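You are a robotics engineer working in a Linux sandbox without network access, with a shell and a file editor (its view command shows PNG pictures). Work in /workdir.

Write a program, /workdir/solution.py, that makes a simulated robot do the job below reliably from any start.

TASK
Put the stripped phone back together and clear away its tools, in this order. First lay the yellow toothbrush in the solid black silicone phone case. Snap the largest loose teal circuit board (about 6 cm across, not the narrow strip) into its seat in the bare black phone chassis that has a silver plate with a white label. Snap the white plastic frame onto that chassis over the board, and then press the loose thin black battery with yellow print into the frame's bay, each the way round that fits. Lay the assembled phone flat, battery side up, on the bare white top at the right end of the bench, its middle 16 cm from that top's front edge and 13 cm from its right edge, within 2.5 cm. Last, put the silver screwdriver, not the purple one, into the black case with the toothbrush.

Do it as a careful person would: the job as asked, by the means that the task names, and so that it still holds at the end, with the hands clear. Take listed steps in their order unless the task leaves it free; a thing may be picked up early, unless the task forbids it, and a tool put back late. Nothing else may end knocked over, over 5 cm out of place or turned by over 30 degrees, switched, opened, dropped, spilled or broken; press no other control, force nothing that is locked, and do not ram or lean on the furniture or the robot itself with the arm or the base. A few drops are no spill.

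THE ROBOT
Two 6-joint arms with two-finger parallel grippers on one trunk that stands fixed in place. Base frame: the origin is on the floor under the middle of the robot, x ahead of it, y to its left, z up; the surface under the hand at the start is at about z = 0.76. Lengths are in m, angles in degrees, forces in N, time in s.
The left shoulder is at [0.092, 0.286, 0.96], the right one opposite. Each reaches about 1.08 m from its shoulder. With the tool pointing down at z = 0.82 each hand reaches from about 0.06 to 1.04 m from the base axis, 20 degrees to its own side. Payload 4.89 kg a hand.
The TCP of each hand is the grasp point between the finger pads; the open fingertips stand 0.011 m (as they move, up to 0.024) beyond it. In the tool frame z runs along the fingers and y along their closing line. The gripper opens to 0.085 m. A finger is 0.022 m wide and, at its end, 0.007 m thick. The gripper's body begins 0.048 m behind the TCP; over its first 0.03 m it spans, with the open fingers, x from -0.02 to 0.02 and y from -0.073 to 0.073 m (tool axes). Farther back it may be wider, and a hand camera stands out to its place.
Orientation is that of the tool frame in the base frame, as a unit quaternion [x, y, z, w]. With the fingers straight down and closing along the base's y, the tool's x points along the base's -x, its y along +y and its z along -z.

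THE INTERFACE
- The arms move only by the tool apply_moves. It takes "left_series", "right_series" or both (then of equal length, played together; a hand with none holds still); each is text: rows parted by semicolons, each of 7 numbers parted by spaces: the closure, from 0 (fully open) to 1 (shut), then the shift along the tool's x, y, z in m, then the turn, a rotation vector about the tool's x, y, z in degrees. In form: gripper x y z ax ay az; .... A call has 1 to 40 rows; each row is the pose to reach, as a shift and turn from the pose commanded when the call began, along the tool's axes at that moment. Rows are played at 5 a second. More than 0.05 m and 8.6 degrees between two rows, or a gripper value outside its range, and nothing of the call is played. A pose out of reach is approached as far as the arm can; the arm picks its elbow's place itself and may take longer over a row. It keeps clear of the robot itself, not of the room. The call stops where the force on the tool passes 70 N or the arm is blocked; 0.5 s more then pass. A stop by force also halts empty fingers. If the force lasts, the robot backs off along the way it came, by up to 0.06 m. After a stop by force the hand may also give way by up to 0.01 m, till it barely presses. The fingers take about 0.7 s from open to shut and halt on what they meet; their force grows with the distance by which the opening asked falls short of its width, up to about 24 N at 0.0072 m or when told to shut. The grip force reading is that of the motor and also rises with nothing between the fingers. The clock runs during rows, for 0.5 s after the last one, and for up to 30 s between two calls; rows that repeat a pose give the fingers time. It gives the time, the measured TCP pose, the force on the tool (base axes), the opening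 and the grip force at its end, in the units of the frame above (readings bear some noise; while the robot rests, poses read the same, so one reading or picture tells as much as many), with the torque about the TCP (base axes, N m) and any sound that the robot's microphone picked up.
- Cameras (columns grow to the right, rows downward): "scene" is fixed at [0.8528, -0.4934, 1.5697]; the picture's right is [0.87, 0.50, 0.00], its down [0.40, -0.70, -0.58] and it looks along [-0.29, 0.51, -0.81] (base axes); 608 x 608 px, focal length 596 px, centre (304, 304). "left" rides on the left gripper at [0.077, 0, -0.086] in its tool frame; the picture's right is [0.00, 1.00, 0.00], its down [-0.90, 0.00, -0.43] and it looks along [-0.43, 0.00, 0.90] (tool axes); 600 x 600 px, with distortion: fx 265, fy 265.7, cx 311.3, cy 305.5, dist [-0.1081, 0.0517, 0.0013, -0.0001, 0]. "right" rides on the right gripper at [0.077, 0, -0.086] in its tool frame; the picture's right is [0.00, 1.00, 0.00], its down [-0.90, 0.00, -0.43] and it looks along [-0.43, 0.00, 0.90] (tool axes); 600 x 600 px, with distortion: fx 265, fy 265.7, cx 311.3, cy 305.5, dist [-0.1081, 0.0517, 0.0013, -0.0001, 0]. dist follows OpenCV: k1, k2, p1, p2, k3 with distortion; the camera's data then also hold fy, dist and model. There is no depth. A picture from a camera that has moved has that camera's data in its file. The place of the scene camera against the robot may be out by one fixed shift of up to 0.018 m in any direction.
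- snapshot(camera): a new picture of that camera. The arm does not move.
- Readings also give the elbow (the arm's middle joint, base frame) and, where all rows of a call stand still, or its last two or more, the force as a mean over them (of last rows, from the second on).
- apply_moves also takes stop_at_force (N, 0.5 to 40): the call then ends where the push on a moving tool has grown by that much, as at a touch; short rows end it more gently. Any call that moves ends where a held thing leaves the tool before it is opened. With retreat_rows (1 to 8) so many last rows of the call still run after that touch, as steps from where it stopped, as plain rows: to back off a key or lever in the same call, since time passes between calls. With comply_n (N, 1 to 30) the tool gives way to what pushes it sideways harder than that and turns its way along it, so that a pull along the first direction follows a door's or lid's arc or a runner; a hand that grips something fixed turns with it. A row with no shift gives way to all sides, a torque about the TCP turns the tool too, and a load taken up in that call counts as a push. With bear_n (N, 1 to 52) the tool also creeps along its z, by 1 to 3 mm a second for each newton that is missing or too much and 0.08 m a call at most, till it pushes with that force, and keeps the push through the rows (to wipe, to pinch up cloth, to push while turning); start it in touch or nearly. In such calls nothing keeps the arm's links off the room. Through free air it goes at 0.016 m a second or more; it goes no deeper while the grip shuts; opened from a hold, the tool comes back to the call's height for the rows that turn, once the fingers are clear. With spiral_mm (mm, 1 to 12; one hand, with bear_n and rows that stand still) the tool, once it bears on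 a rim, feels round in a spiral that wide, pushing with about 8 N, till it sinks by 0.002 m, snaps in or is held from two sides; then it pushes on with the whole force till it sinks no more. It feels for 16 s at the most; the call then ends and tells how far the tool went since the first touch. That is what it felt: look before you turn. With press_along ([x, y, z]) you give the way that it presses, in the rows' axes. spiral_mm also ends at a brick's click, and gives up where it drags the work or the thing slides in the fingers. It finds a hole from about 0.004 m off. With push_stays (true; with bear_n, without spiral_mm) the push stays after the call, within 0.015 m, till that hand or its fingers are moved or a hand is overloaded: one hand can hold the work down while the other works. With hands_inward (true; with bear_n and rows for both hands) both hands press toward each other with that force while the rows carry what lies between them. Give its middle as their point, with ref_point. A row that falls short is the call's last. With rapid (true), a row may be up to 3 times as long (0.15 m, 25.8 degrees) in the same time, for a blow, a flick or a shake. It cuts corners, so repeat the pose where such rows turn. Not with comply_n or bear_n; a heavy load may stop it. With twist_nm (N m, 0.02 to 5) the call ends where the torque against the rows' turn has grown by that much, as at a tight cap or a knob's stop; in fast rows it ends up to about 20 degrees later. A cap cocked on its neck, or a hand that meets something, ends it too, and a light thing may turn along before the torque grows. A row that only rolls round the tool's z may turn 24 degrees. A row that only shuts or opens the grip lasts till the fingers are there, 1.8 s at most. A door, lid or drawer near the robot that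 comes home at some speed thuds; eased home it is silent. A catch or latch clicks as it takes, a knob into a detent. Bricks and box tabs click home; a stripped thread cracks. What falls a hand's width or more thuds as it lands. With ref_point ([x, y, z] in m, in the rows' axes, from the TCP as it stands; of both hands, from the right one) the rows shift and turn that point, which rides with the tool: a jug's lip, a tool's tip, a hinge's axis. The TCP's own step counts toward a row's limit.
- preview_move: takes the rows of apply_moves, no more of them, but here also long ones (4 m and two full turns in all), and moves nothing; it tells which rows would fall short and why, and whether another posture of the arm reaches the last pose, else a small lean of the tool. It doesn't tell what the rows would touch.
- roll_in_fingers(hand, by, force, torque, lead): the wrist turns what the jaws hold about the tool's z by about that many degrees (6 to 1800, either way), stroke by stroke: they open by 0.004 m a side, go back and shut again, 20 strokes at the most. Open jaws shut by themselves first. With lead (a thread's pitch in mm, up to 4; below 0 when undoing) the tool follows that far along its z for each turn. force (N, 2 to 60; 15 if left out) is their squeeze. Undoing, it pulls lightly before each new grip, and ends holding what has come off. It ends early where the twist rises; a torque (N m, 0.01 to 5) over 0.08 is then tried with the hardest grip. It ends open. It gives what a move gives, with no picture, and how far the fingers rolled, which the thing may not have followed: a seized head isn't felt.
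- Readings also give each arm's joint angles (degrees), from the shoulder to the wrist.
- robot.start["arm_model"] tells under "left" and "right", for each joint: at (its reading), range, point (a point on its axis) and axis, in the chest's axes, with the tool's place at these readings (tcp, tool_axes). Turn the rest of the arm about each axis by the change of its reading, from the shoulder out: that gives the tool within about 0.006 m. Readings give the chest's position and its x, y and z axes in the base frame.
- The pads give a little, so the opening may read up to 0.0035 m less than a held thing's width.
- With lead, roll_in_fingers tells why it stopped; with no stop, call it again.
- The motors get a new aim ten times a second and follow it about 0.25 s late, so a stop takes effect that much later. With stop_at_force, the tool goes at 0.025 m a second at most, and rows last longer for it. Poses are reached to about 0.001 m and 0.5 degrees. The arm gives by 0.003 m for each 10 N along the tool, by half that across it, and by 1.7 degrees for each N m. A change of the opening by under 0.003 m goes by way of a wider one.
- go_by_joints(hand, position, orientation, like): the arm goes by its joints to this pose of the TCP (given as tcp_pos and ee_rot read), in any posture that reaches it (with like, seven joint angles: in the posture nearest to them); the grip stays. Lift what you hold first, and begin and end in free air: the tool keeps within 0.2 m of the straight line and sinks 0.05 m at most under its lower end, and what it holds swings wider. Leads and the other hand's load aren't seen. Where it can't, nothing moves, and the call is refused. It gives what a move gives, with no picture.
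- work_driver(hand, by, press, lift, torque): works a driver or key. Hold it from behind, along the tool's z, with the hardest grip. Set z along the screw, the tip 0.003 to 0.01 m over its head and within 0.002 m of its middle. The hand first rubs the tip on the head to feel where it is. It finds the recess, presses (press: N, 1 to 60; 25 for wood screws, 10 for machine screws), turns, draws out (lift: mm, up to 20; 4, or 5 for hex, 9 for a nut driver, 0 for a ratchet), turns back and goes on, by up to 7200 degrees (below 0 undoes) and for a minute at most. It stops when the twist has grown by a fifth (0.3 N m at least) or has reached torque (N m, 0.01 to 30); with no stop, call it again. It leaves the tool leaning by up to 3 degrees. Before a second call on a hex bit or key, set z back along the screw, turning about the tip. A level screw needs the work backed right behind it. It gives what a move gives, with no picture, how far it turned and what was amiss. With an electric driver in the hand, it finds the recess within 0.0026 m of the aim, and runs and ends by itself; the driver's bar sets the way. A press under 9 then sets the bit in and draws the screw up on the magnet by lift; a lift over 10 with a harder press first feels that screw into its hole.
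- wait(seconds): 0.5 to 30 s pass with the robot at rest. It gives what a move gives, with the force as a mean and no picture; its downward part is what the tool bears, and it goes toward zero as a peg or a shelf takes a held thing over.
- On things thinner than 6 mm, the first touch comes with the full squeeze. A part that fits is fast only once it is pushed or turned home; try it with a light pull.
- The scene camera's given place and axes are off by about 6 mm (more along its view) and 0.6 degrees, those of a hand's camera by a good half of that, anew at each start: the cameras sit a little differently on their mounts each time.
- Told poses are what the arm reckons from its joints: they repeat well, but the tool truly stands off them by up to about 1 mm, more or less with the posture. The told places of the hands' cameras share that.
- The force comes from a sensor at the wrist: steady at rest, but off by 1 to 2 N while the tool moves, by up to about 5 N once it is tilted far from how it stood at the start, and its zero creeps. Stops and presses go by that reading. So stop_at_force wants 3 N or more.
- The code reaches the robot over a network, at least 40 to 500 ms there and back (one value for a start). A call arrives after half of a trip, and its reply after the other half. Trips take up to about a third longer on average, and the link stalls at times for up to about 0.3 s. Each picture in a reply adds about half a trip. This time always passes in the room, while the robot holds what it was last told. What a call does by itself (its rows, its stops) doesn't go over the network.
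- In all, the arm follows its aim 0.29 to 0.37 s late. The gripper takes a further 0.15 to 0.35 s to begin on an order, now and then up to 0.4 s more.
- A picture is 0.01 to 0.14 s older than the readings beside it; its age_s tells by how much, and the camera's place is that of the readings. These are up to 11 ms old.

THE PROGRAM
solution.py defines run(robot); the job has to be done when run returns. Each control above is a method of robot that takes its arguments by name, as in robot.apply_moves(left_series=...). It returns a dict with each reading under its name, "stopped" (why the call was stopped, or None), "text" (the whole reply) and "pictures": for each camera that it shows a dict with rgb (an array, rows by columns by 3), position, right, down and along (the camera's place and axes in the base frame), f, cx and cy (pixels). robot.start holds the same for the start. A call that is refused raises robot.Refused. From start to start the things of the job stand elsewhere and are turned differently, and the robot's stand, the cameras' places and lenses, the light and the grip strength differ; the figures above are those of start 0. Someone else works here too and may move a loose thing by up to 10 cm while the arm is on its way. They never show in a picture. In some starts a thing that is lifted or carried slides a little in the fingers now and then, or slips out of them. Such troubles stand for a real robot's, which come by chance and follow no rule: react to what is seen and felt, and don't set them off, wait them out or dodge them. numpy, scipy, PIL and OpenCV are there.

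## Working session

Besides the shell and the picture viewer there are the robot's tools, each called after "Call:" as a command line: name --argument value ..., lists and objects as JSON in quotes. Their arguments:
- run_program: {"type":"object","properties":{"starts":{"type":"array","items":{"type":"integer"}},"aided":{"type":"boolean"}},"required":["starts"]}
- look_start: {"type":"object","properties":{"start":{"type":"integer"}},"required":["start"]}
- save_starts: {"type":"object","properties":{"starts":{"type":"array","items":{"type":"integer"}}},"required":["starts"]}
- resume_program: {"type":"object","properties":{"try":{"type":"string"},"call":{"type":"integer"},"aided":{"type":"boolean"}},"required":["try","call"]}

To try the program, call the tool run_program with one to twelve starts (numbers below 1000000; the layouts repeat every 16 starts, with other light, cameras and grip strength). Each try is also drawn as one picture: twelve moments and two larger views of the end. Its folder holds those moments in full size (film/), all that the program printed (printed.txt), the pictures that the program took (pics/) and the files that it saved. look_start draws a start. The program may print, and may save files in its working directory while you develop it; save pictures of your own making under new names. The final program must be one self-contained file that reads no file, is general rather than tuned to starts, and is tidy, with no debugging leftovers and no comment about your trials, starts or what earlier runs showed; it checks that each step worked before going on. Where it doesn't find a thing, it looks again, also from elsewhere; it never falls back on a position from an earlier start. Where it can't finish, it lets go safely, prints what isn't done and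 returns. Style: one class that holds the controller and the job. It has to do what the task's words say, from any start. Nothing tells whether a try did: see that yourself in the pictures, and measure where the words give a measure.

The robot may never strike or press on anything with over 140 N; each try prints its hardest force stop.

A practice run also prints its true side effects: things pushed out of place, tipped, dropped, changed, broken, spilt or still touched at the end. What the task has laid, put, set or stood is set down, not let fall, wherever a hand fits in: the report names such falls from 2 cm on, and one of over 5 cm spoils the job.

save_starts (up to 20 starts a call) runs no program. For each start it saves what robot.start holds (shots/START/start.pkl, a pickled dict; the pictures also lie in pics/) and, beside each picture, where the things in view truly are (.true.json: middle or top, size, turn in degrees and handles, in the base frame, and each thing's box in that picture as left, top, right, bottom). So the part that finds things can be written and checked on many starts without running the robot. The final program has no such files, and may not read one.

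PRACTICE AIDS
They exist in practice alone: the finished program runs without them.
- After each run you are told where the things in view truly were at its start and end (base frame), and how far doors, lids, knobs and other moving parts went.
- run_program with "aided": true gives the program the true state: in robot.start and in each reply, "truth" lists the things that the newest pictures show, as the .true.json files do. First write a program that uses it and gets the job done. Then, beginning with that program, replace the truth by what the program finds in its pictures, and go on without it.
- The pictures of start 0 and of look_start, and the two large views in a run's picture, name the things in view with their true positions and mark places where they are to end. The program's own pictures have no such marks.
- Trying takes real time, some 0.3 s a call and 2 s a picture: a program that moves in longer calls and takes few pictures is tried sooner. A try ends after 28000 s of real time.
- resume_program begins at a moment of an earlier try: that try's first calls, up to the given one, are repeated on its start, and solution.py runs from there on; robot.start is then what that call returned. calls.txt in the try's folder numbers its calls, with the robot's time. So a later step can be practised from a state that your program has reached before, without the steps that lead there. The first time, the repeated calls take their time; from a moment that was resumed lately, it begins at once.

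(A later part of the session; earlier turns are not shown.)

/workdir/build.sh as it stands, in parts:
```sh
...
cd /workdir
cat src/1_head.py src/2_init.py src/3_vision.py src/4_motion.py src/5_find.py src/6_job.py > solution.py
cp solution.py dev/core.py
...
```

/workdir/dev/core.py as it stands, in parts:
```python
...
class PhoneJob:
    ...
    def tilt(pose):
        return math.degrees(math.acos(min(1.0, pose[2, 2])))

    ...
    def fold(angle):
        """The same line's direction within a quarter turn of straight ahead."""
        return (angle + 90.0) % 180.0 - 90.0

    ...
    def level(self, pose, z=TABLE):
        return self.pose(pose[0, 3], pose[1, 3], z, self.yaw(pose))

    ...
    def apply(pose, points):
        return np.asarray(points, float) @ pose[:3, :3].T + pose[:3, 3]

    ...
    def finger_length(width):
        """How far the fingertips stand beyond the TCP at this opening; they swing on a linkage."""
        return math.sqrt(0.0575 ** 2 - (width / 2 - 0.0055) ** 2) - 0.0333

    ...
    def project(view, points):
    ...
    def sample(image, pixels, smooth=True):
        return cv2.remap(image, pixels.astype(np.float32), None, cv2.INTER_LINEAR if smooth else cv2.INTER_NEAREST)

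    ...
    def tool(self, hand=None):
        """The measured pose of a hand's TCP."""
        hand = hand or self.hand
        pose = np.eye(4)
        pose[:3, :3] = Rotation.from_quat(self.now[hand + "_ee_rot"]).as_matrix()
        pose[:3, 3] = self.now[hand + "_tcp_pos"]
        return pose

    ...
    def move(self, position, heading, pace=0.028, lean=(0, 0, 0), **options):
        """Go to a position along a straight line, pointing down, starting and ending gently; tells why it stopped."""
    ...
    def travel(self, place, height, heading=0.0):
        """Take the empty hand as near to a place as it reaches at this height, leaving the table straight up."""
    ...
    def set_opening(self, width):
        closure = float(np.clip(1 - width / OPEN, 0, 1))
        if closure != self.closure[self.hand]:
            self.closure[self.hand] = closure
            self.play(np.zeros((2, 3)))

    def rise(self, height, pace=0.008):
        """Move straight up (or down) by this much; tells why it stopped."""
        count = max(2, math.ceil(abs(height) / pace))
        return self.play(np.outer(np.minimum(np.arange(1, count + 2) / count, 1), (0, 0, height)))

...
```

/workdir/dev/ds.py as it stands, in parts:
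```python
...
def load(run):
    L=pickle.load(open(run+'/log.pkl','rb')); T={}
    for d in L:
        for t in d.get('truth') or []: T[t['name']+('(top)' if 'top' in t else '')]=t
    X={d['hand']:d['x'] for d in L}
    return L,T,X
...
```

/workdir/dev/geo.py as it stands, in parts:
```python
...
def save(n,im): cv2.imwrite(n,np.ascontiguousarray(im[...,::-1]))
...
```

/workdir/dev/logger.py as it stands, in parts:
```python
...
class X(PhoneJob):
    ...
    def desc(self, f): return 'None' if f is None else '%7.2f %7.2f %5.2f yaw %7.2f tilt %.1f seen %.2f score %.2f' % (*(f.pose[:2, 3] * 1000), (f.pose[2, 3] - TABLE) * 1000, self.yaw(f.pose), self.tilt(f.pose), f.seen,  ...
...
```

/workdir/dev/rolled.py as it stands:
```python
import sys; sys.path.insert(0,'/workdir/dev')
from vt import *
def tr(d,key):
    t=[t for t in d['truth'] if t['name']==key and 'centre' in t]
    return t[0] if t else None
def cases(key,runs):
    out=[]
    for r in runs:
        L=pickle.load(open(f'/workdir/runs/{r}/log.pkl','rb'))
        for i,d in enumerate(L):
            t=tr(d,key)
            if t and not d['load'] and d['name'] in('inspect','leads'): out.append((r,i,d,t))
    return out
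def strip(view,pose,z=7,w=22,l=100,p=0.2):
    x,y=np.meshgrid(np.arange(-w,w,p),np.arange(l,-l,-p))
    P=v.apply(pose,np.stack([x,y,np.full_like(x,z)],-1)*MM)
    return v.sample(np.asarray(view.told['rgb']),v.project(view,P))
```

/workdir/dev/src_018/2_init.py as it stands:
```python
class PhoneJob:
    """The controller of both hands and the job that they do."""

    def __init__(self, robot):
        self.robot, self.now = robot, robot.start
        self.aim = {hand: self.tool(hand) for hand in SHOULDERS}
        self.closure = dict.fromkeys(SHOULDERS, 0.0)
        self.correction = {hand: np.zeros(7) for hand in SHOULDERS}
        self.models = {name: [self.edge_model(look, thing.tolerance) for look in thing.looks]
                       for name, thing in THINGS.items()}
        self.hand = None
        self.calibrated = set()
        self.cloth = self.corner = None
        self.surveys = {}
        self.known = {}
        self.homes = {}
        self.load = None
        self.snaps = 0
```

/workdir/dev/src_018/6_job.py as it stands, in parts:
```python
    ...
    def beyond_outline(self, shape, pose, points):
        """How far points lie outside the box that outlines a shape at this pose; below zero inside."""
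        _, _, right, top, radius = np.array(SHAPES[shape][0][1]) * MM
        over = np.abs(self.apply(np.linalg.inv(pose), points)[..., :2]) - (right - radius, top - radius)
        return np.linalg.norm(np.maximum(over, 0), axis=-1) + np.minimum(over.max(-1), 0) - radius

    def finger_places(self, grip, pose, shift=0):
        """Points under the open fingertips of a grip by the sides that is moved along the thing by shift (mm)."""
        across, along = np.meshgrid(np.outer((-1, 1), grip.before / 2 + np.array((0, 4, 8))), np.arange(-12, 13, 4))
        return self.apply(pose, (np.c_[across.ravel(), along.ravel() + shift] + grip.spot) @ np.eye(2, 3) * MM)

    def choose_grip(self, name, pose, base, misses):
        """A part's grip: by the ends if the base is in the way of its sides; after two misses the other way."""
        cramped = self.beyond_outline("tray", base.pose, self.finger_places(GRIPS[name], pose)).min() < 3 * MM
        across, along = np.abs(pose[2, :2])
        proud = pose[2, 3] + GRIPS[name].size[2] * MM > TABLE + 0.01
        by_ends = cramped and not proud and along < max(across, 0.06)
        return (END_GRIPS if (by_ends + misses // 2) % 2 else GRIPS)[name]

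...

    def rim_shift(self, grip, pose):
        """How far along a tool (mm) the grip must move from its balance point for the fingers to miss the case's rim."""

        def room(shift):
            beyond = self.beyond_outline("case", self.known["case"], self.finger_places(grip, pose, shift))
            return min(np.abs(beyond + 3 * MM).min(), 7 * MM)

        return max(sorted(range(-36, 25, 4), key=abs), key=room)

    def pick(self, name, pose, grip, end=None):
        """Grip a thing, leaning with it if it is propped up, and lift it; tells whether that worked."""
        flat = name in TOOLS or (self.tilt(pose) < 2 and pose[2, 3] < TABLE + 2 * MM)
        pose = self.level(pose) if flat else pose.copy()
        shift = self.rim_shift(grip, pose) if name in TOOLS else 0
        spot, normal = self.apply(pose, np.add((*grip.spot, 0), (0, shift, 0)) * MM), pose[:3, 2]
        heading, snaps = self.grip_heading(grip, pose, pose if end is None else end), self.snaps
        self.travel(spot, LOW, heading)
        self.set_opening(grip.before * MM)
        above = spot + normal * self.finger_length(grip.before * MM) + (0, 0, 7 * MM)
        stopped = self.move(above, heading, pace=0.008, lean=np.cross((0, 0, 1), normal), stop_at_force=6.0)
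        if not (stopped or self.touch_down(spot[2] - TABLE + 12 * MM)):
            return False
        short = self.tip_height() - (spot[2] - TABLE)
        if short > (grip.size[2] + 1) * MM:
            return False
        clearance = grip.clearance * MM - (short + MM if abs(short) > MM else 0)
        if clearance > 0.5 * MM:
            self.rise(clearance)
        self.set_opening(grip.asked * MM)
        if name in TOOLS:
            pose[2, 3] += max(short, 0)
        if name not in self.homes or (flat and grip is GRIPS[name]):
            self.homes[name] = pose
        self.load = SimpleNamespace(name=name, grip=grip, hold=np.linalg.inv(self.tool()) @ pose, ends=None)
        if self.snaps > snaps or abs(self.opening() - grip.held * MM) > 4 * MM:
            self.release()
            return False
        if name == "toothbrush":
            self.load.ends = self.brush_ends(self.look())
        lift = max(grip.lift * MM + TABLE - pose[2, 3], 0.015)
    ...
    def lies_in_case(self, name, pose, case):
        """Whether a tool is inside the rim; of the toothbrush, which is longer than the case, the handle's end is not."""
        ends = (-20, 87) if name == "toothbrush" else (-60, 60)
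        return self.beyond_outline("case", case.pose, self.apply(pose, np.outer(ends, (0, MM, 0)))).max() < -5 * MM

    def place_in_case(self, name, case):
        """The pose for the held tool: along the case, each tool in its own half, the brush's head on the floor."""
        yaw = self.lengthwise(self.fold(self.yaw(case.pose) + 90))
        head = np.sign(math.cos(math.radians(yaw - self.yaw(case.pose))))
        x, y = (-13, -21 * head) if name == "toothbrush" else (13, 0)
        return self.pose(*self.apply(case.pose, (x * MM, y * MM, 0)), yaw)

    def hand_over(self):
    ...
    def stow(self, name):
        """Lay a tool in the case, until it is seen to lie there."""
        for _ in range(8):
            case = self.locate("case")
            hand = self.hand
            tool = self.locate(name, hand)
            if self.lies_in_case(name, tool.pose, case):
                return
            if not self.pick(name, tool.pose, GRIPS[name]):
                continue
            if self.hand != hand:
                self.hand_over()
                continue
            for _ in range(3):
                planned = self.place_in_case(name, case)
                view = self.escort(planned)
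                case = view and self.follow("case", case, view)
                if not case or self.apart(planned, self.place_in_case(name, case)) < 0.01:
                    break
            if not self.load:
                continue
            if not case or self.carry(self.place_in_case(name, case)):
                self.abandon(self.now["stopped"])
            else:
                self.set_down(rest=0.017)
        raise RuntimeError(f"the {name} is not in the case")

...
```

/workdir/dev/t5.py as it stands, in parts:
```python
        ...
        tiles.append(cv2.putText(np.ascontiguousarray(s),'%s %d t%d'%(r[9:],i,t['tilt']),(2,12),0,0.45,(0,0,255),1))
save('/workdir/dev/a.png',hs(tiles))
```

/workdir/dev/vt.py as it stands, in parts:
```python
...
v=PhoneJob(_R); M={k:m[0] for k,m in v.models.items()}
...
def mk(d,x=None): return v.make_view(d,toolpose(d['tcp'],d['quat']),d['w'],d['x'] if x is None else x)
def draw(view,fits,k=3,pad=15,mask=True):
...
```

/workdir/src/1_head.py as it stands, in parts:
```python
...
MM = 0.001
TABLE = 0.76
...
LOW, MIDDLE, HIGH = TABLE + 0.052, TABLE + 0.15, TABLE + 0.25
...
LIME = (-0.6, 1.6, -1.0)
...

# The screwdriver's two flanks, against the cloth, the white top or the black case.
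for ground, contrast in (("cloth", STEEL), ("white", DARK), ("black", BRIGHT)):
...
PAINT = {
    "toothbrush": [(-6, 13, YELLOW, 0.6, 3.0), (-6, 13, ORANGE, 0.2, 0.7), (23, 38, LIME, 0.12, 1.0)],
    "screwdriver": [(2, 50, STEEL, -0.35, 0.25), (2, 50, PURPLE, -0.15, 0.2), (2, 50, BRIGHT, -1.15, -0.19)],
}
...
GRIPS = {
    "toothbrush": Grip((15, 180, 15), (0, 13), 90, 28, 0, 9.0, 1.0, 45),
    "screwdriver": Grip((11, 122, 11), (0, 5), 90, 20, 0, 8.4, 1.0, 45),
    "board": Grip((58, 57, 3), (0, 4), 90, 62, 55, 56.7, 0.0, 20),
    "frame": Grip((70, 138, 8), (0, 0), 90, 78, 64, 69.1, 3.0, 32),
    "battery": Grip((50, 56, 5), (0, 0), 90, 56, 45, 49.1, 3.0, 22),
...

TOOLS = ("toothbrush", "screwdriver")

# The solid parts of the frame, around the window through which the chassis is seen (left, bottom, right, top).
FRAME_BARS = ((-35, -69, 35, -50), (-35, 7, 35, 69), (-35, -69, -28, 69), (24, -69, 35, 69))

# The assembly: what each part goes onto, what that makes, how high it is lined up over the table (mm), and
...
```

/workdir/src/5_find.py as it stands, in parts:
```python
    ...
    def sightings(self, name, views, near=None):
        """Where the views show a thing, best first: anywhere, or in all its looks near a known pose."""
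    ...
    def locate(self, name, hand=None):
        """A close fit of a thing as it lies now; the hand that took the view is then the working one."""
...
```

```bash
cd /workdir/dev && cat > t8.py <<'EOF'
from rolled import *
v.in_work_area=lambda p:True
def paints(f):
    out=[]
    for start,end,weights,least,most in PAINT['screwdriver']:
        white = np.percentile(f.view.rgb[f.view.free > 0][::7].mean(1), 90) + 12.0
        pixels = v.project(f.view, v.apply(f.pose, np.linspace((0, start, 8), (0, end, 8), 25) * MM))[None]
        out.append(np.median(np.log((v.sample(f.view.rgb, pixels)[0] + 12.0) / white) @ weights))
    return np.round(out,2)
tiles=[]
for r,i in (('014_start13',59),('014_start14',66),('017_start3',69),('017_start3',70),('017_start3',73),('017_start3',74),('017_start3',78),('017_start3',79),('017_start3',80),('017_start3',85)):
    d=pickle.load(open(f'/workdir/runs/{r}/log.pkl','rb'))[i]; view=mk(d)
    F=v.sightings('screwdriver',[view],d['known']['screwdriver'])
    for f in F: print(r,i,desc(f),paints(f))
    im=draw(view,F,k=2,pad=None,mask=False)[100:1000,200:1040]
    tiles.append(cv2.putText(cv2.resize(im,None,fx=.5,fy=.5,interpolation=cv2.INTER_AREA),f'{r} {i}',(4,14),0,0.5,(0,0,255),1))
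save('/workdir/dev/a.png',vs([hs(tiles[i:i+4]) for i in range(0,len(tiles),4)]))
EOF
python3 t8.py
```

```text
014_start13 59  758.38  -16.58 -0.01 yaw  -40.39 tilt 0.0 seen 1.00 score 0.56 [-0.04  0.02 -0.59]
014_start13 59  741.74    8.70 -0.00 yaw  137.67 tilt 0.0 seen 1.00 score 0.35 [-0.22  0.01 -0.45]
014_start14 66  799.58  -75.05 -0.02 yaw  -39.45 tilt 0.0 seen 1.00 score 0.63 [-0.04  0.02 -0.53]
014_start14 66  783.91  -48.10  0.00 yaw  138.85 tilt 0.0 seen 1.00 score 0.37 [-0.15 -0.01 -0.27]
017_start3 69  790.95   -1.53 -0.00 yaw  -30.99 tilt 0.0 seen 0.90 score 0.43 [-0.09 -0.01 -0.73]
017_start3 70  783.59  -14.06 -0.01 yaw  -31.16 tilt 0.0 seen 1.00 score 0.49 [-0.12  0.01 -0.63]
017_start3 73  803.46  -53.86 -0.00 yaw  -35.10 tilt 0.0 seen 1.00 score 0.50 [-0.1   0.   -0.39]
017_start3 73  822.62  -25.97 -0.00 yaw  146.94 tilt 0.0 seen 0.89 score 0.38 [-0.1   0.   -0.41]
017_start3 74  803.44  -56.86 -0.00 yaw  -32.72 tilt 0.0 seen 1.00 score 0.54 [-0.15  0.02 -0.7 ]
017_start3 74  825.36  -23.26 -0.00 yaw  -35.66 tilt 0.0 seen 1.00 score 0.36 [-0.34  0.02 -0.95]
017_start3 78  835.28  -41.03 -0.00 yaw  -39.03 tilt 0.0 seen 1.00 score 0.37 [-0.08 -0.01 -0.48]
017_start3 79  819.09  -62.68 -0.00 yaw  -40.29 tilt 0.0 seen 1.00 score 0.56 [-0.08 -0.01 -0.62]
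017_start3 80  764.59 -201.73  0.00 yaw  -89.14 tilt 0.0 seen 1.00 score 0.63 [-0.08 -0.05 -0.63]
017_start3 80  819.16  -64.40 -0.01 yaw  -42.05 tilt 0.0 seen 1.00 score 0.46 [-0.14  0.01 -0.75]
017_start3 85  765.98 -201.83  0.00 yaw  -89.20 tilt 0.0 seen 1.00 score 0.66 [-0.08 -0.05 -0.68]
017_start3 85  818.31  -65.22 -0.00 yaw  -42.06 tilt 0.0 seen 1.00 score 0.48 [-0.13  0.02 -0.76]
017_start3 85  841.99  -38.68  0.05 yaw  133.96 tilt 0.0 seen 1.00 score 0.38 [-0.1  -0.01 -0.49]
```

View /workdir/dev/a.png

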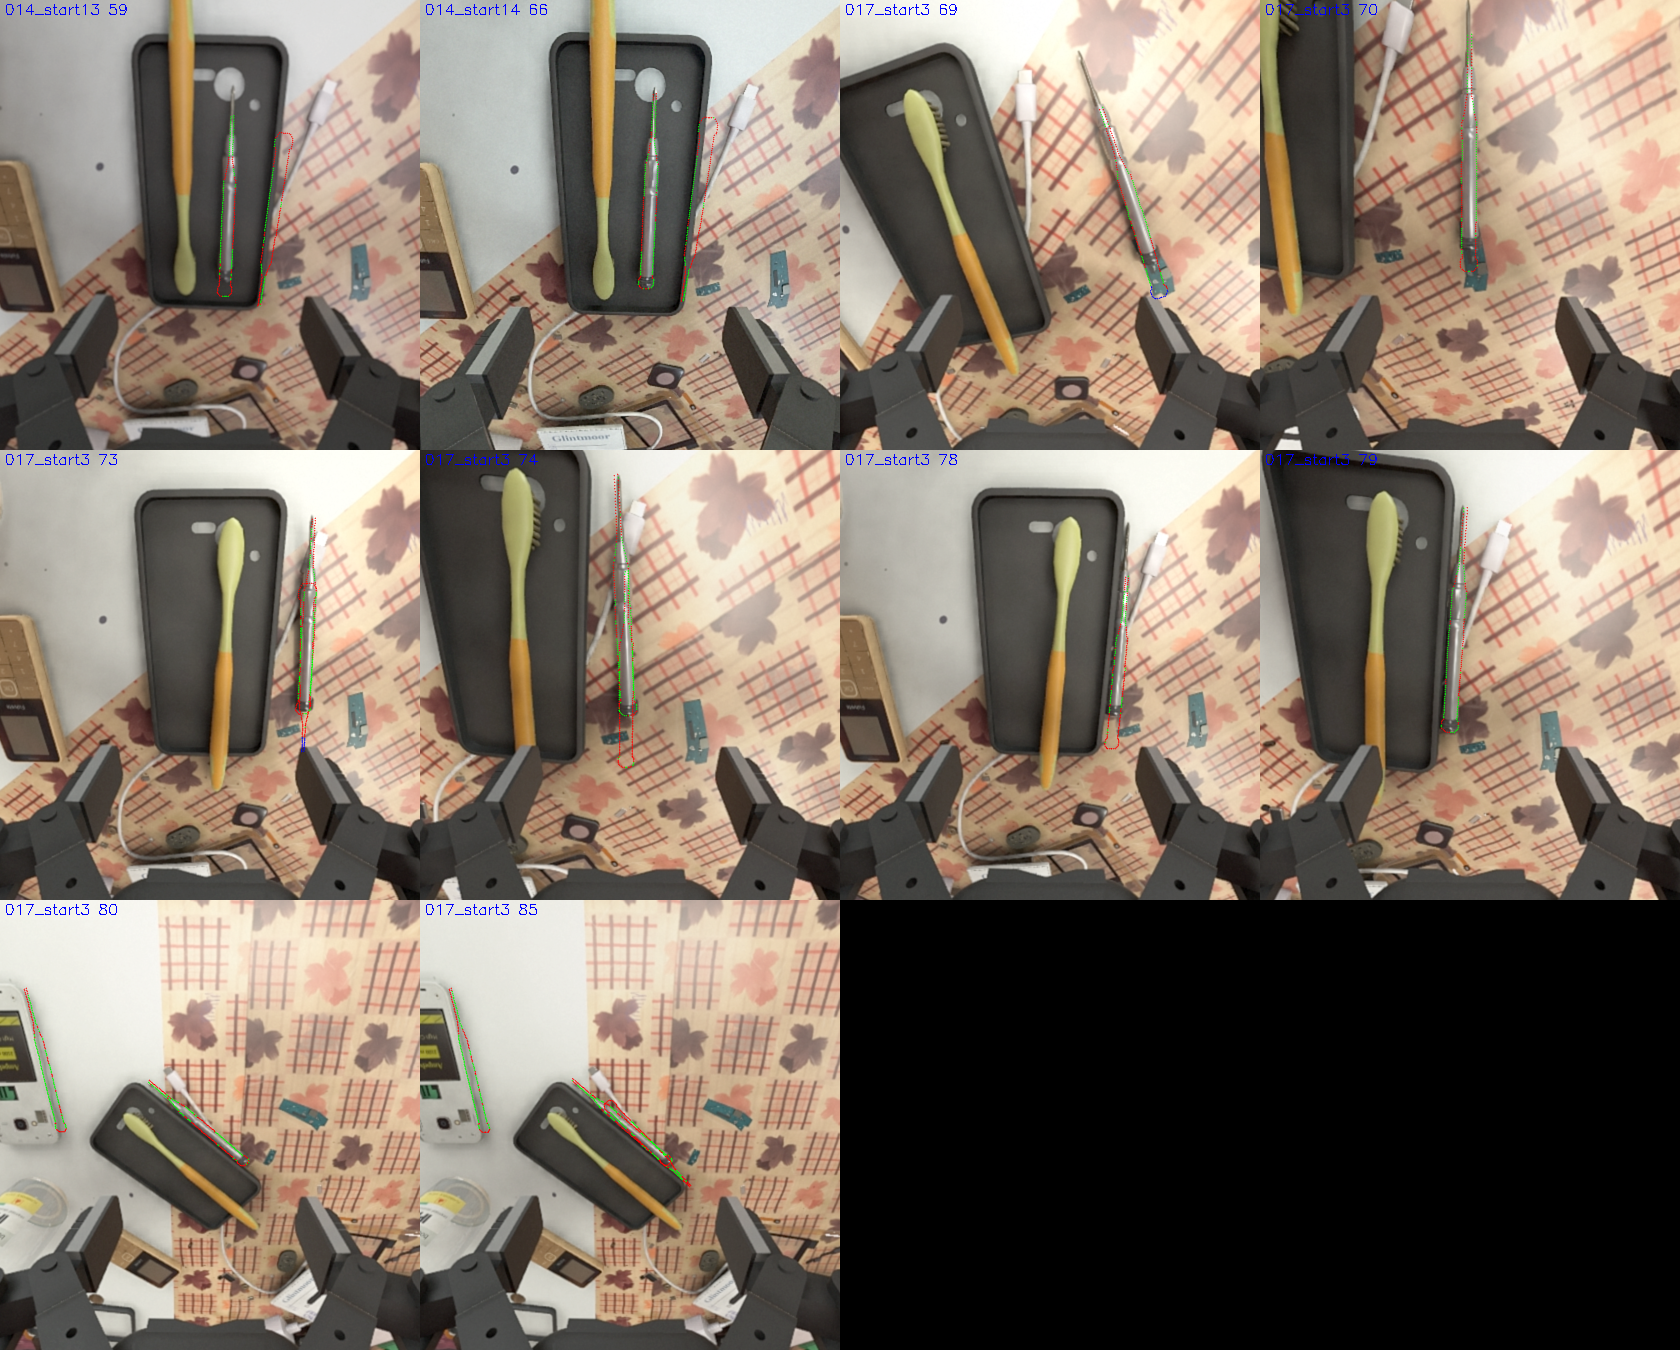

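```bash
cd /workdir && python3 - <<'EOF'
p='src/1_head.py'; s=open(p).read()
s=s.replace('(23, 38, LIME, 0.12, 1.0)','(24, 66, LIME, 0.12, 1.0)')
s=s.replace('''TOOLS = ("toothbrush", "screwdriver")
''','''TOOLS = ("toothbrush", "screwdriver")

# The case's rim: its distances from the middle of the case, and a height just over it.
RIM = np.array((39, 80.4, 13.5)) * MM
''')
open(p,'w').write(s)

p='src/2_init.py'; s=open(p).read()
s=s.replace('''        self.load = None
''','''        self.load = None
        self.free_half = -1
''')
open(p,'w').write(s)

p='src/6_job.py'; s=open(p).read()
a=s.index('    def finger_places'); b=s.index('    def choose_grip')
s=s[:a]+'''    def finger_places(self, grip, pose):
        """Points under the open fingertips of a grip by the sides."""
        across, along = np.meshgrid(np.outer((-1, 1), grip.before / 2 + np.array((0, 4, 8))), np.arange(-12, 13, 4))
        return self.apply(pose, (np.c_[across.ravel(), along.ravel()] + grip.spot) @ np.eye(2, 3) * MM)

'''+s[b:]
a=s.index('    def rim_shift'); b=s.index('        spot, normal = self.apply(pose, np.add')
c=s.index('        heading, snaps = self.grip_heading')
s=s[:a]+'''    def tool_grip(self, name, pose, case):
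        """The pose and grip by which to take a tool near its balance point without pinching the case's rim.

        That is clear of the rim, or else where the tool lies on top of it; None if it lies close alongside.
        """
        usual = GRIPS[name]
        grips = [usual._replace(spot=(0, usual.spot[1] + shift)) for shift in sorted(range(-36, 25, 4), key=abs)]
        for grip in grips:
            beyond = self.beyond_outline("case", case.pose, self.finger_places(grip, pose))
            if beyond.min() > 1.5 * MM or beyond.max() < -6 * MM:
                return self.level(pose), grip
        for grip in grips:
            if -6 * MM < self.beyond_outline("case", case.pose, self.apply(pose, np.r_[grip.spot, 0] * MM)) < MM:
                return self.level(pose, TABLE + RIM[2]), grip
        return None

    def pick(self, name, pose, grip, end=None):
        """Grip a thing, leaning with it if it is propped up, and lift it; tells whether that worked."""
        flat = self.tilt(pose) < 2 and pose[2, 3] < TABLE + 2 * MM
        pose = self.level(pose) if flat else pose.copy()
        spot, normal = self.apply(pose, np.r_[grip.spot, 0] * MM), pose[:3, 2]
'''+s[c:]
s=s.replace("(flat and grip is GRIPS[name])","(flat and grip == GRIPS[name])")
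s=s.replace('''        x, y = (-13, -21 * head) if name == "toothbrush" else (13, 0)
        return self.pose(*self.apply(case.pose, (x * MM, y * MM, 0)), yaw)
''','''        spot = 13 * self.free_half, -21 * head if name == "toothbrush" else 0, 0
        return self.pose(*self.apply(case.pose, np.array(spot) * MM), yaw)

    def slide_case(self, case, pose):
        """Draw the case a little away from a tool close alongside it, with a finger inside its far rim."""
        local = self.apply(np.linalg.inv(case.pose), pose[:3, 3])
        axis = np.argmax((np.abs(local) - RIM)[:2])
        away = -np.sign(local[axis]) * case.pose[:3, axis]
        place = case.pose[:3, 3] + RIM[axis] * away + (0, 0, self.finger_length(14 * MM) + 6 * MM)
        heading = self.fold(math.degrees(math.atan2(away[1], away[0])) + 90)
        self.travel(place, LOW, heading)
        self.set_opening(14 * MM)
        if not self.move(place, heading, pace=0.008, stop_at_force=6.0):
            self.move(place + 25 * MM * away, heading, pace=0.004, stop_at_force=8.0)
            self.move(place + 21 * MM * away, heading)
        self.rise(0.028)
''')
s=s.replace('''        for _ in range(8):
            case = self.locate("case")''','''        slid = False
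        for _ in range(8):
            case = self.locate("case")''')
s=s.replace('''            if self.lies_in_case(name, tool.pose, case):
                return
            if not self.pick(name, tool.pose, GRIPS[name]):
                continue
''','''            if self.lies_in_case(name, tool.pose, case):
                self.free_half = -math.copysign(1, self.apply(np.linalg.inv(case.pose), tool.pose[:3, 3])[0])
                return
            grasp = self.tool_grip(name, tool.pose, case)
            if not grasp and not slid:
                self.slide_case(case, tool.pose)
                slid = True
                continue
            if not self.pick(name, *(grasp or (self.level(tool.pose, TABLE + RIM[2]), GRIPS[name]))):
                continue
''')
open(p,'w').write(s)
EOF
./build.sh && cd dev && (python3 t6.py > /tmp/t6a.txt & python3 t6.py $(cd ../runs; ls -d 014_*) > /tmp/t6b.txt; wait; cat /tmp/t6a.txt /tmp/t6b.txt | sed 's/seen [0-9.]* //g; s/tilt [0-9.]* //g; s/ z [-0-9.]*//g' | cut -c1-150)
```

```text
0 9 inspect t0 1.5s look 0 d -0.2 2.0 yaw 0.3 score 0.84 [0.85 0.32 0.53]
0 13 inspect t128 1.9s look 0 d 3.4 2.8 yaw -4.0 score 0.51 [0.92 0.34 0.44]
0 14 inspect t128 2.1s look 2 d 2.6 1.0 yaw -2.8 score 0.71 [0.91 0.32 0.52]
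0 15 leads t128 2.1s look 0 d 1.8 3.0 yaw -3.0 score 0.50 [0.96 0.32 0.5 ]
0 18 inspect t128 1.6s look 2 d 2.4 1.5 yaw -3.1 score 0.56 [0.93 0.33 0.51]
0 19 leads t128 1.5s look 1 d 2.1 2.3 yaw -3.5 score 0.64 [0.94 0.32 0.48]
4 9 inspect t0 2.1s look 0 d 0.6 1.6 yaw -0.1 score 0.73 [0.96 0.33 0.5 ]
4 13 inspect t8 1.8s look 0 d -1.5 0.3 yaw 1.4 score 0.71 [0.82 0.3  0.49]
4 14 inspect t8 2.0s look 0 d 0.4 3.5 yaw 0.1 score 0.79 [0.97 0.33 0.53] | look 2 d 2.4 -30.7 yaw -178.0 score 0.41 [1.02 0.32 0.49]
4 18 inspect t35 2.0s look 0 d -2.3 0.9 yaw 2.0 score 0.45 [0.85 0.31 0.51] | look 2 d -1.8 -31.7 yaw -177.1 score 0.47 [ 0.98  0.31 -0.  ]
4 19 inspect t35 2.0s look 1 d -1.7 3.2 yaw 2.7 score 0.84 [0.95 0.33 0.52] | look 1 d 0.2 -37.5 yaw -178.5 score 0.44 [0.88 0.3  0.45]
4 23 inspect t85 2.0s look 2 d 1.7 2.3 yaw -4.3 score 0.92 [0.96 0.33 0.52]
4 24 inspect t85 2.0s look 2 d 1.5 2.5 yaw -3.8 score 0.80 [0.87 0.32 0.5 ] | look 2 d -1.2 -29.0 yaw 176.9 score 0.59 [ 0.95  0.34 -0.  ]
4 25 inspect t85 2.0s look 2 d 1.7 2.5 yaw -4.2 score 0.91 [1.02 0.35 0.51]
4 26 leads t85 2.0s look 2 d 2.7 3.5 yaw -5.5 score 0.83 [1.04 0.34 0.41]
4 29 inspect t85 2.1s look 2 d 1.7 2.5 yaw -4.9 score 0.83 [1.01 0.34 0.5 ]
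4 30 leads t85 2.0s look 2 d 2.3 2.1 yaw -5.8 score 0.87 [1.06 0.36 0.41]
9 9 inspect t0 2.1s look 0 d -1.1 1.2 yaw -0.4 score 0.76 [0.86 0.32 0.53]
9 13 inspect t73 2.2s look 2 d 1.5 2.0 yaw -3.6 score 0.70 [0.86 0.32 0.51]
9 14 inspect t73 2.1s look 2 d 1.5 1.9 yaw -5.1 score 0.78 [0.96 0.33 0.51] | look 2 d -0.9 -35.0 yaw 175.9 score 0.56 [1.04 0.34 0.54]
9 15 leads t73 2.0s look 2 d 2.6 2.6 yaw -5.8 score 0.70 [0.97 0.34 0.49]
9 18 inspect t73 1.5s look 2 d 1.5 2.0 yaw -4.5 score 0.78 [0.94 0.33 0.51] | look 2 d -1.0 -37.2 yaw 176.1 score 0.64 [1.06 0.34 0.53]
9 19 leads t73 1.4s look 2 d 1.1 1.5 yaw -5.3 score 0.75 [0.93 0.33 0.47] | look 2 d -0.6 -30.3 yaw 175.6 score 0.54 [0.9  0.27 0.5 ]
9 20 inspect t73 1.4s look 2 d 1.3 2.0 yaw -4.5 score 0.80 [0.93 0.33 0.49] | look 2 d -1.3 -36.9 yaw 176.0 score 0.63 [1.08 0.34 0.53]
9 21 inspect t73 1.4s look 2 d 1.1 1.3 yaw -4.4 score 0.84 [0.91 0.33 0.51] | look 1 d -0.9 -36.2 yaw 174.4 score 0.48 [1.1  0.36 0.5 ]
9 22 inspect t73 1.7s look 2 d 1.1 1.7 yaw -4.4 score 0.80 [0.95 0.33 0.51] | look 2 d -1.3 -36.8 yaw 176.0 score 0.61 [1.06 0.35 0.54]
9 33 inspect t73 1.9s look 2 d 1.3 2.1 yaw -4.6 score 0.83 [0.96 0.33 0.52] | look 2 d -1.4 -37.1 yaw 175.9 score 0.64 [1.05 0.34 0.52]
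9 34 inspect t73 2.5s look 2 d 1.2 1.0 yaw -4.4 score 0.87 [0.92 0.34 0.5 ] | look 2 d -1.9 -44.1 yaw 175.9 score 0.61 [1.06 0.34 0.28]
9 35 leads t73 2.0s look 2 d 0.9 1.3 yaw -5.0 score 0.74 [0.91 0.32 0.48] | look 2 d -1.9 -36.2 yaw 175.9 score 0.64 [0.86 0.27 0.48]
9 40 inspect t73 1.9s look 2 d 1.5 2.1 yaw -4.5 score 0.81 [0.94 0.33 0.51] | look 2 d -1.2 -37.1 yaw 176.0 score 0.67 [1.06 0.34 0.52]
9 41 leads t73 1.8s look 2 d 2.3 3.1 yaw -5.5 score 0.70 [0.97 0.34 0.47] | look 2 d -0.5 -29.6 yaw 175.7 score 0.56 [0.92 0.28 0.5 ]
9 42 inspect t73 1.6s look 2 d 1.1 1.3 yaw -4.4 score 0.84 [0.91 0.34 0.51] | look 2 d -2.0 -43.9 yaw 175.9 score 0.61 [1.07 0.35 0.29]
9 43 inspect t73 1.5s look 2 d 1.5 2.0 yaw -4.5 score 0.84 [0.93 0.33 0.5 ] | look 2 d -1.1 -37.1 yaw 176.0 score 0.66 [1.06 0.34 0.52]
11 9 inspect t0 1.5s look 0 d 0.9 0.9 yaw -0.5 score 0.75 [0.85 0.36 0.39]
11 13 inspect t115 1.4s look 2 d -1.7 -21.3 yaw -177.3 score 0.56 [0.73 0.2  0.49] | look 1 d -2.5 12.8 yaw 3.7 score 0.43 [0.8  0.31 0.42]
11 14 inspect t115 1.4s look 2 d -2.5 0.7 yaw 3.9 score 0.86 [0.87 0.33 0.45]
11 15 leads t115 1.3s look 0 d -2.4 1.3 yaw 3.3 score 0.54 [0.93 0.33 0.46]
15 9 inspect t0 1.5s look 0 d 1.4 2.8 yaw 1.0 score 0.73 [0.88 0.33 0.54]
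15 13 inspect t62 1.9s look 1 d 1.2 3.3 yaw -1.8 score 0.67 [1.03 0.37 0.55] | look 1 d -0.9 -46.8 yaw 179.0 score 0.48 [1.   0.34 0.04]
15 14 inspect t62 1.8s look 2 d 4.0 5.6 yaw -5.3 score 0.61 [0.98 0.36 0.5 ] | look 2 d 1.3 -37.2 yaw 176.1 score 0.55 [1.13 0.36 0.53]
15 15 leads t62 1.8s look 2 d 6.0 5.1 yaw -6.6 score 0.65 [0.98 0.35 0.48] | look 2 d 0.3 -40.7 yaw 173.1 score 0.44 [0.81 0.27 0.3 ]
15 16 inspect t62 1.9s look 2 d 3.3 3.9 yaw -3.9 score 0.68 [0.99 0.36 0.54] | look 2 d 1.0 -37.2 yaw 176.6 score 0.58 [1.14 0.36 0.55]
15 20 inspect t171 1.9s look 0 d 0.6 1.6 yaw -1.4 score 0.68 [1.04 0.36 0.56]
15 21 inspect t171 1.6s look 0 d 1.0 -3.8 yaw -0.1 score 0.66 [1.09 0.37 0.56]
15 22 leads t171 1.7s look 0 d 0.4 -0.7 yaw 1.4 score 0.65 [1.   0.35 0.49]
15 25 inspect t171 2.0s look 0 d 1.1 -0.7 yaw -0.5 score 0.75 [1.11 0.38 0.55]
15 26 leads t171 2.1s look 0 d 0.3 -0.5 yaw 1.1 score 0.70 [1.01 0.35 0.49]
1 21 inspect t0 2.1s look 0 d -0.7 1.1 yaw -0.6 score 0.70 [0.68 0.3  0.43]
1 33 inspect t2 2.0s look 0 d -0.5 1.6 yaw -0.6 score 0.76 [0.77 0.34 0.46]
1 34 inspect t2 2.2s look 0 d -1.1 4.6 yaw -0.2 score 0.73 [0.81 0.34 0.42]
10 9 inspect t0 2.0s look 0 d 1.5 1.4 yaw 0.1 score 0.88 [0.98 0.33 0.52] | look 2 d -0.1 -50.9 yaw -180.0 score 0.49 [0.99 0.37 0.13]
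10 23 inspect t4 1.8s look 0 d -0.9 -1.5 yaw 0.4 score 0.72 [1.07 0.33 0.53] | look 1 d -0.5 -58.8 yaw 179.8 score 0.66 [1.14 0.36 0.17]
10 24 inspect t4 1.5s look 0 d 0.4 1.2 yaw -0.0 score 0.82 [1.01 0.3  0.48] | look 2 d -1.3 -45.8 yaw 179.3 score 0.47 [1.14 0.41 0.57]
10 57 inspect t4 1.4s look 0 d -0.4 -1.8 yaw 0.3 score 0.72 [1.1  0.34 0.54] | look 1 d 0.0 -60.0 yaw 179.9 score 0.68 [1.15 0.35 0.12]
10 58 inspect t4 1.4s look 0 d -6.4 -46.1 yaw -178.0 score 0.53 [1.14 0.33 0.61] | look 0 d -8.8 7.3 yaw -179.9 score 0.46 [1.14 0.33 0.08]
10 61 inspect t4 1.4s look 0 d -0.4 2.9 yaw -0.7 score 0.70 [1.04 0.32 0.52] | look 1 d -0.3 -62.9 yaw 179.9 score 0.66 [1.16 0.36 0.17]
10 62 inspect t4 1.3s look 0 d -1.0 1.8 yaw -1.3 score 0.77 [1.08 0.32 0.54] | look 0 d -1.3 -58.6 yaw -179.2 score 0.50 [1.13 0.35 0.35]
12 9 inspect t0 1.4s look 0 d 0.2 1.2 yaw -0.6 score 0.91 [0.86 0.38 0.46] | look 2 d 1.6 -33.2 yaw -179.1 score 0.45 [0.89 0.35 0.41]
12 18 inspect t4 1.4s look 0 d -0.6 1.3 yaw -1.1 score 0.75 [0.89 0.34 0.44]
12 19 inspect t4 1.4s look 0 d -0.5 0.8 yaw -0.9 score 0.83 [0.89 0.34 0.43]
12 53 inspect t4 1.3s look 0 d -0.6 1.1 yaw -1.1 score 0.80 [0.91 0.35 0.44]
12 54 inspect t4 1.5s look 0 d -8.8 3.7 yaw 178.6 score 0.58 [1.02 0.37 0.03] | look 2 d -11.4 -47.6 yaw 179.8 score 0.46 [0.77 0.36 0.47]
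12 57 inspect t4 1.4s look 0 d -0.7 1.3 yaw -0.5 score 0.81 [0.89 0.35 0.44]
12 58 inspect t4 1.4s look 0 d -1.4 1.5 yaw -1.3 score 0.79 [0.92 0.35 0.47] | look 0 d -1.4 -65.0 yaw -179.9 score 0.60 [1.06 0.38 0.03]
13 9 inspect t0 1.4s look 0 d -0.1 0.6 yaw 0.3 score 0.86 [0.8  0.36 0.45]
13 19 inspect t2 1.8s look 0 d 0.6 1.6 yaw -0.3 score 0.78 [0.76 0.33 0.48]
13 20 inspect t2 2.0s look 0 d -0.1 -0.5 yaw -0.0 score 0.72 [0.81 0.35 0.47]
13 55 inspect t2 1.8s look 0 d 0.6 1.7 yaw -0.2 score 0.82 [0.75 0.33 0.47]
13 56 inspect t2 1.4s look 0 d 2.5 0.9 yaw -3.6 score 0.68 [0.91 0.39 0.46] | look 0 d 6.1 -48.4 yaw 176.3 score 0.53 [0.79 0.35 0.37]
13 59 inspect t2 1.5s look 0 d 1.2 2.8 yaw -0.1 score 0.71 [0.83 0.35 0.5 ]
13 60 inspect t2 1.5s look 1 d 1.1 1.9 yaw -0.5 score 0.94 [0.84 0.35 0.5 ]
14 9 inspect t0 1.4s look 0 d 0.9 2.5 yaw 0.6 score 0.71 [0.8  0.29 0.52]
14 23 inspect t2 1.5s look 0 d 0.8 3.2 yaw 0.8 score 0.82 [0.75 0.29 0.52]
14 24 inspect t2 1.6s look 0 d -0.0 5.3 yaw 0.8 score 0.82 [0.84 0.31 0.51]
14 62 inspect t2 1.4s look 0 d 0.6 3.2 yaw 0.8 score 0.81 [0.76 0.29 0.5 ]
14 63 inspect t2 1.4s look 1 d 7.1 3.0 yaw -4.6 score 0.81 [0.99 0.35 0.47] | look 0 d 7.0 -41.5 yaw 176.3 score 0.52 [ 0.83  0.3  -0.  ]
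14 66 inspect t2 2.5s look 0 d 1.0 3.0 yaw 0.2 score 0.84 [0.76 0.29 0.5 ]
14 67 inspect t2 2.2s look 0 d 2.9 4.1 yaw -0.4 score 0.83 [0.81 0.3  0.53]
5 9 inspect t0 2.1s look 0 d 1.0 1.4 yaw 1.4 score 0.78 [0.87 0.29 0.58]
5 19 inspect t2 2.2s look 0 d 1.2 3.0 yaw -0.6 score 0.81 [0.95 0.29 0.59] | look 2 d 2.9 -47.1 yaw -179.2 score 0.46 [1.09 0.32 0.  ]
5 20 inspect t2 2.2s look 0 d -0.1 -3.0 yaw 0.1 score 0.79 [0.94 0.29 0.58]
5 62 inspect t2 2.1s look 0 d 1.3 3.2 yaw -0.6 score 0.82 [0.95 0.29 0.59] | look 1 d 0.4 -63.6 yaw 179.7 score 0.60 [0.9  0.27 0.  ]
5 63 inspect t2 2.2s look 0 d 6.1 -48.2 yaw 176.7 score 0.55 [0.97 0.29 0.33] | look 1 d 6.4 2.2 yaw -4.7 score 0.73 [1.11 0.33 0.54]
5 66 inspect t2 1.8s look 0 d 1.5 3.8 yaw -0.9 score 0.79 [0.95 0.29 0.59] | look 2 d 3.1 -46.3 yaw -179.2 score 0.47 [ 1.11  0.32 -0.  ]
5 67 inspect t2 1.5s look 0 d 2.2 4.0 yaw -0.6 score 0.84 [0.96 0.29 0.6 ]
```

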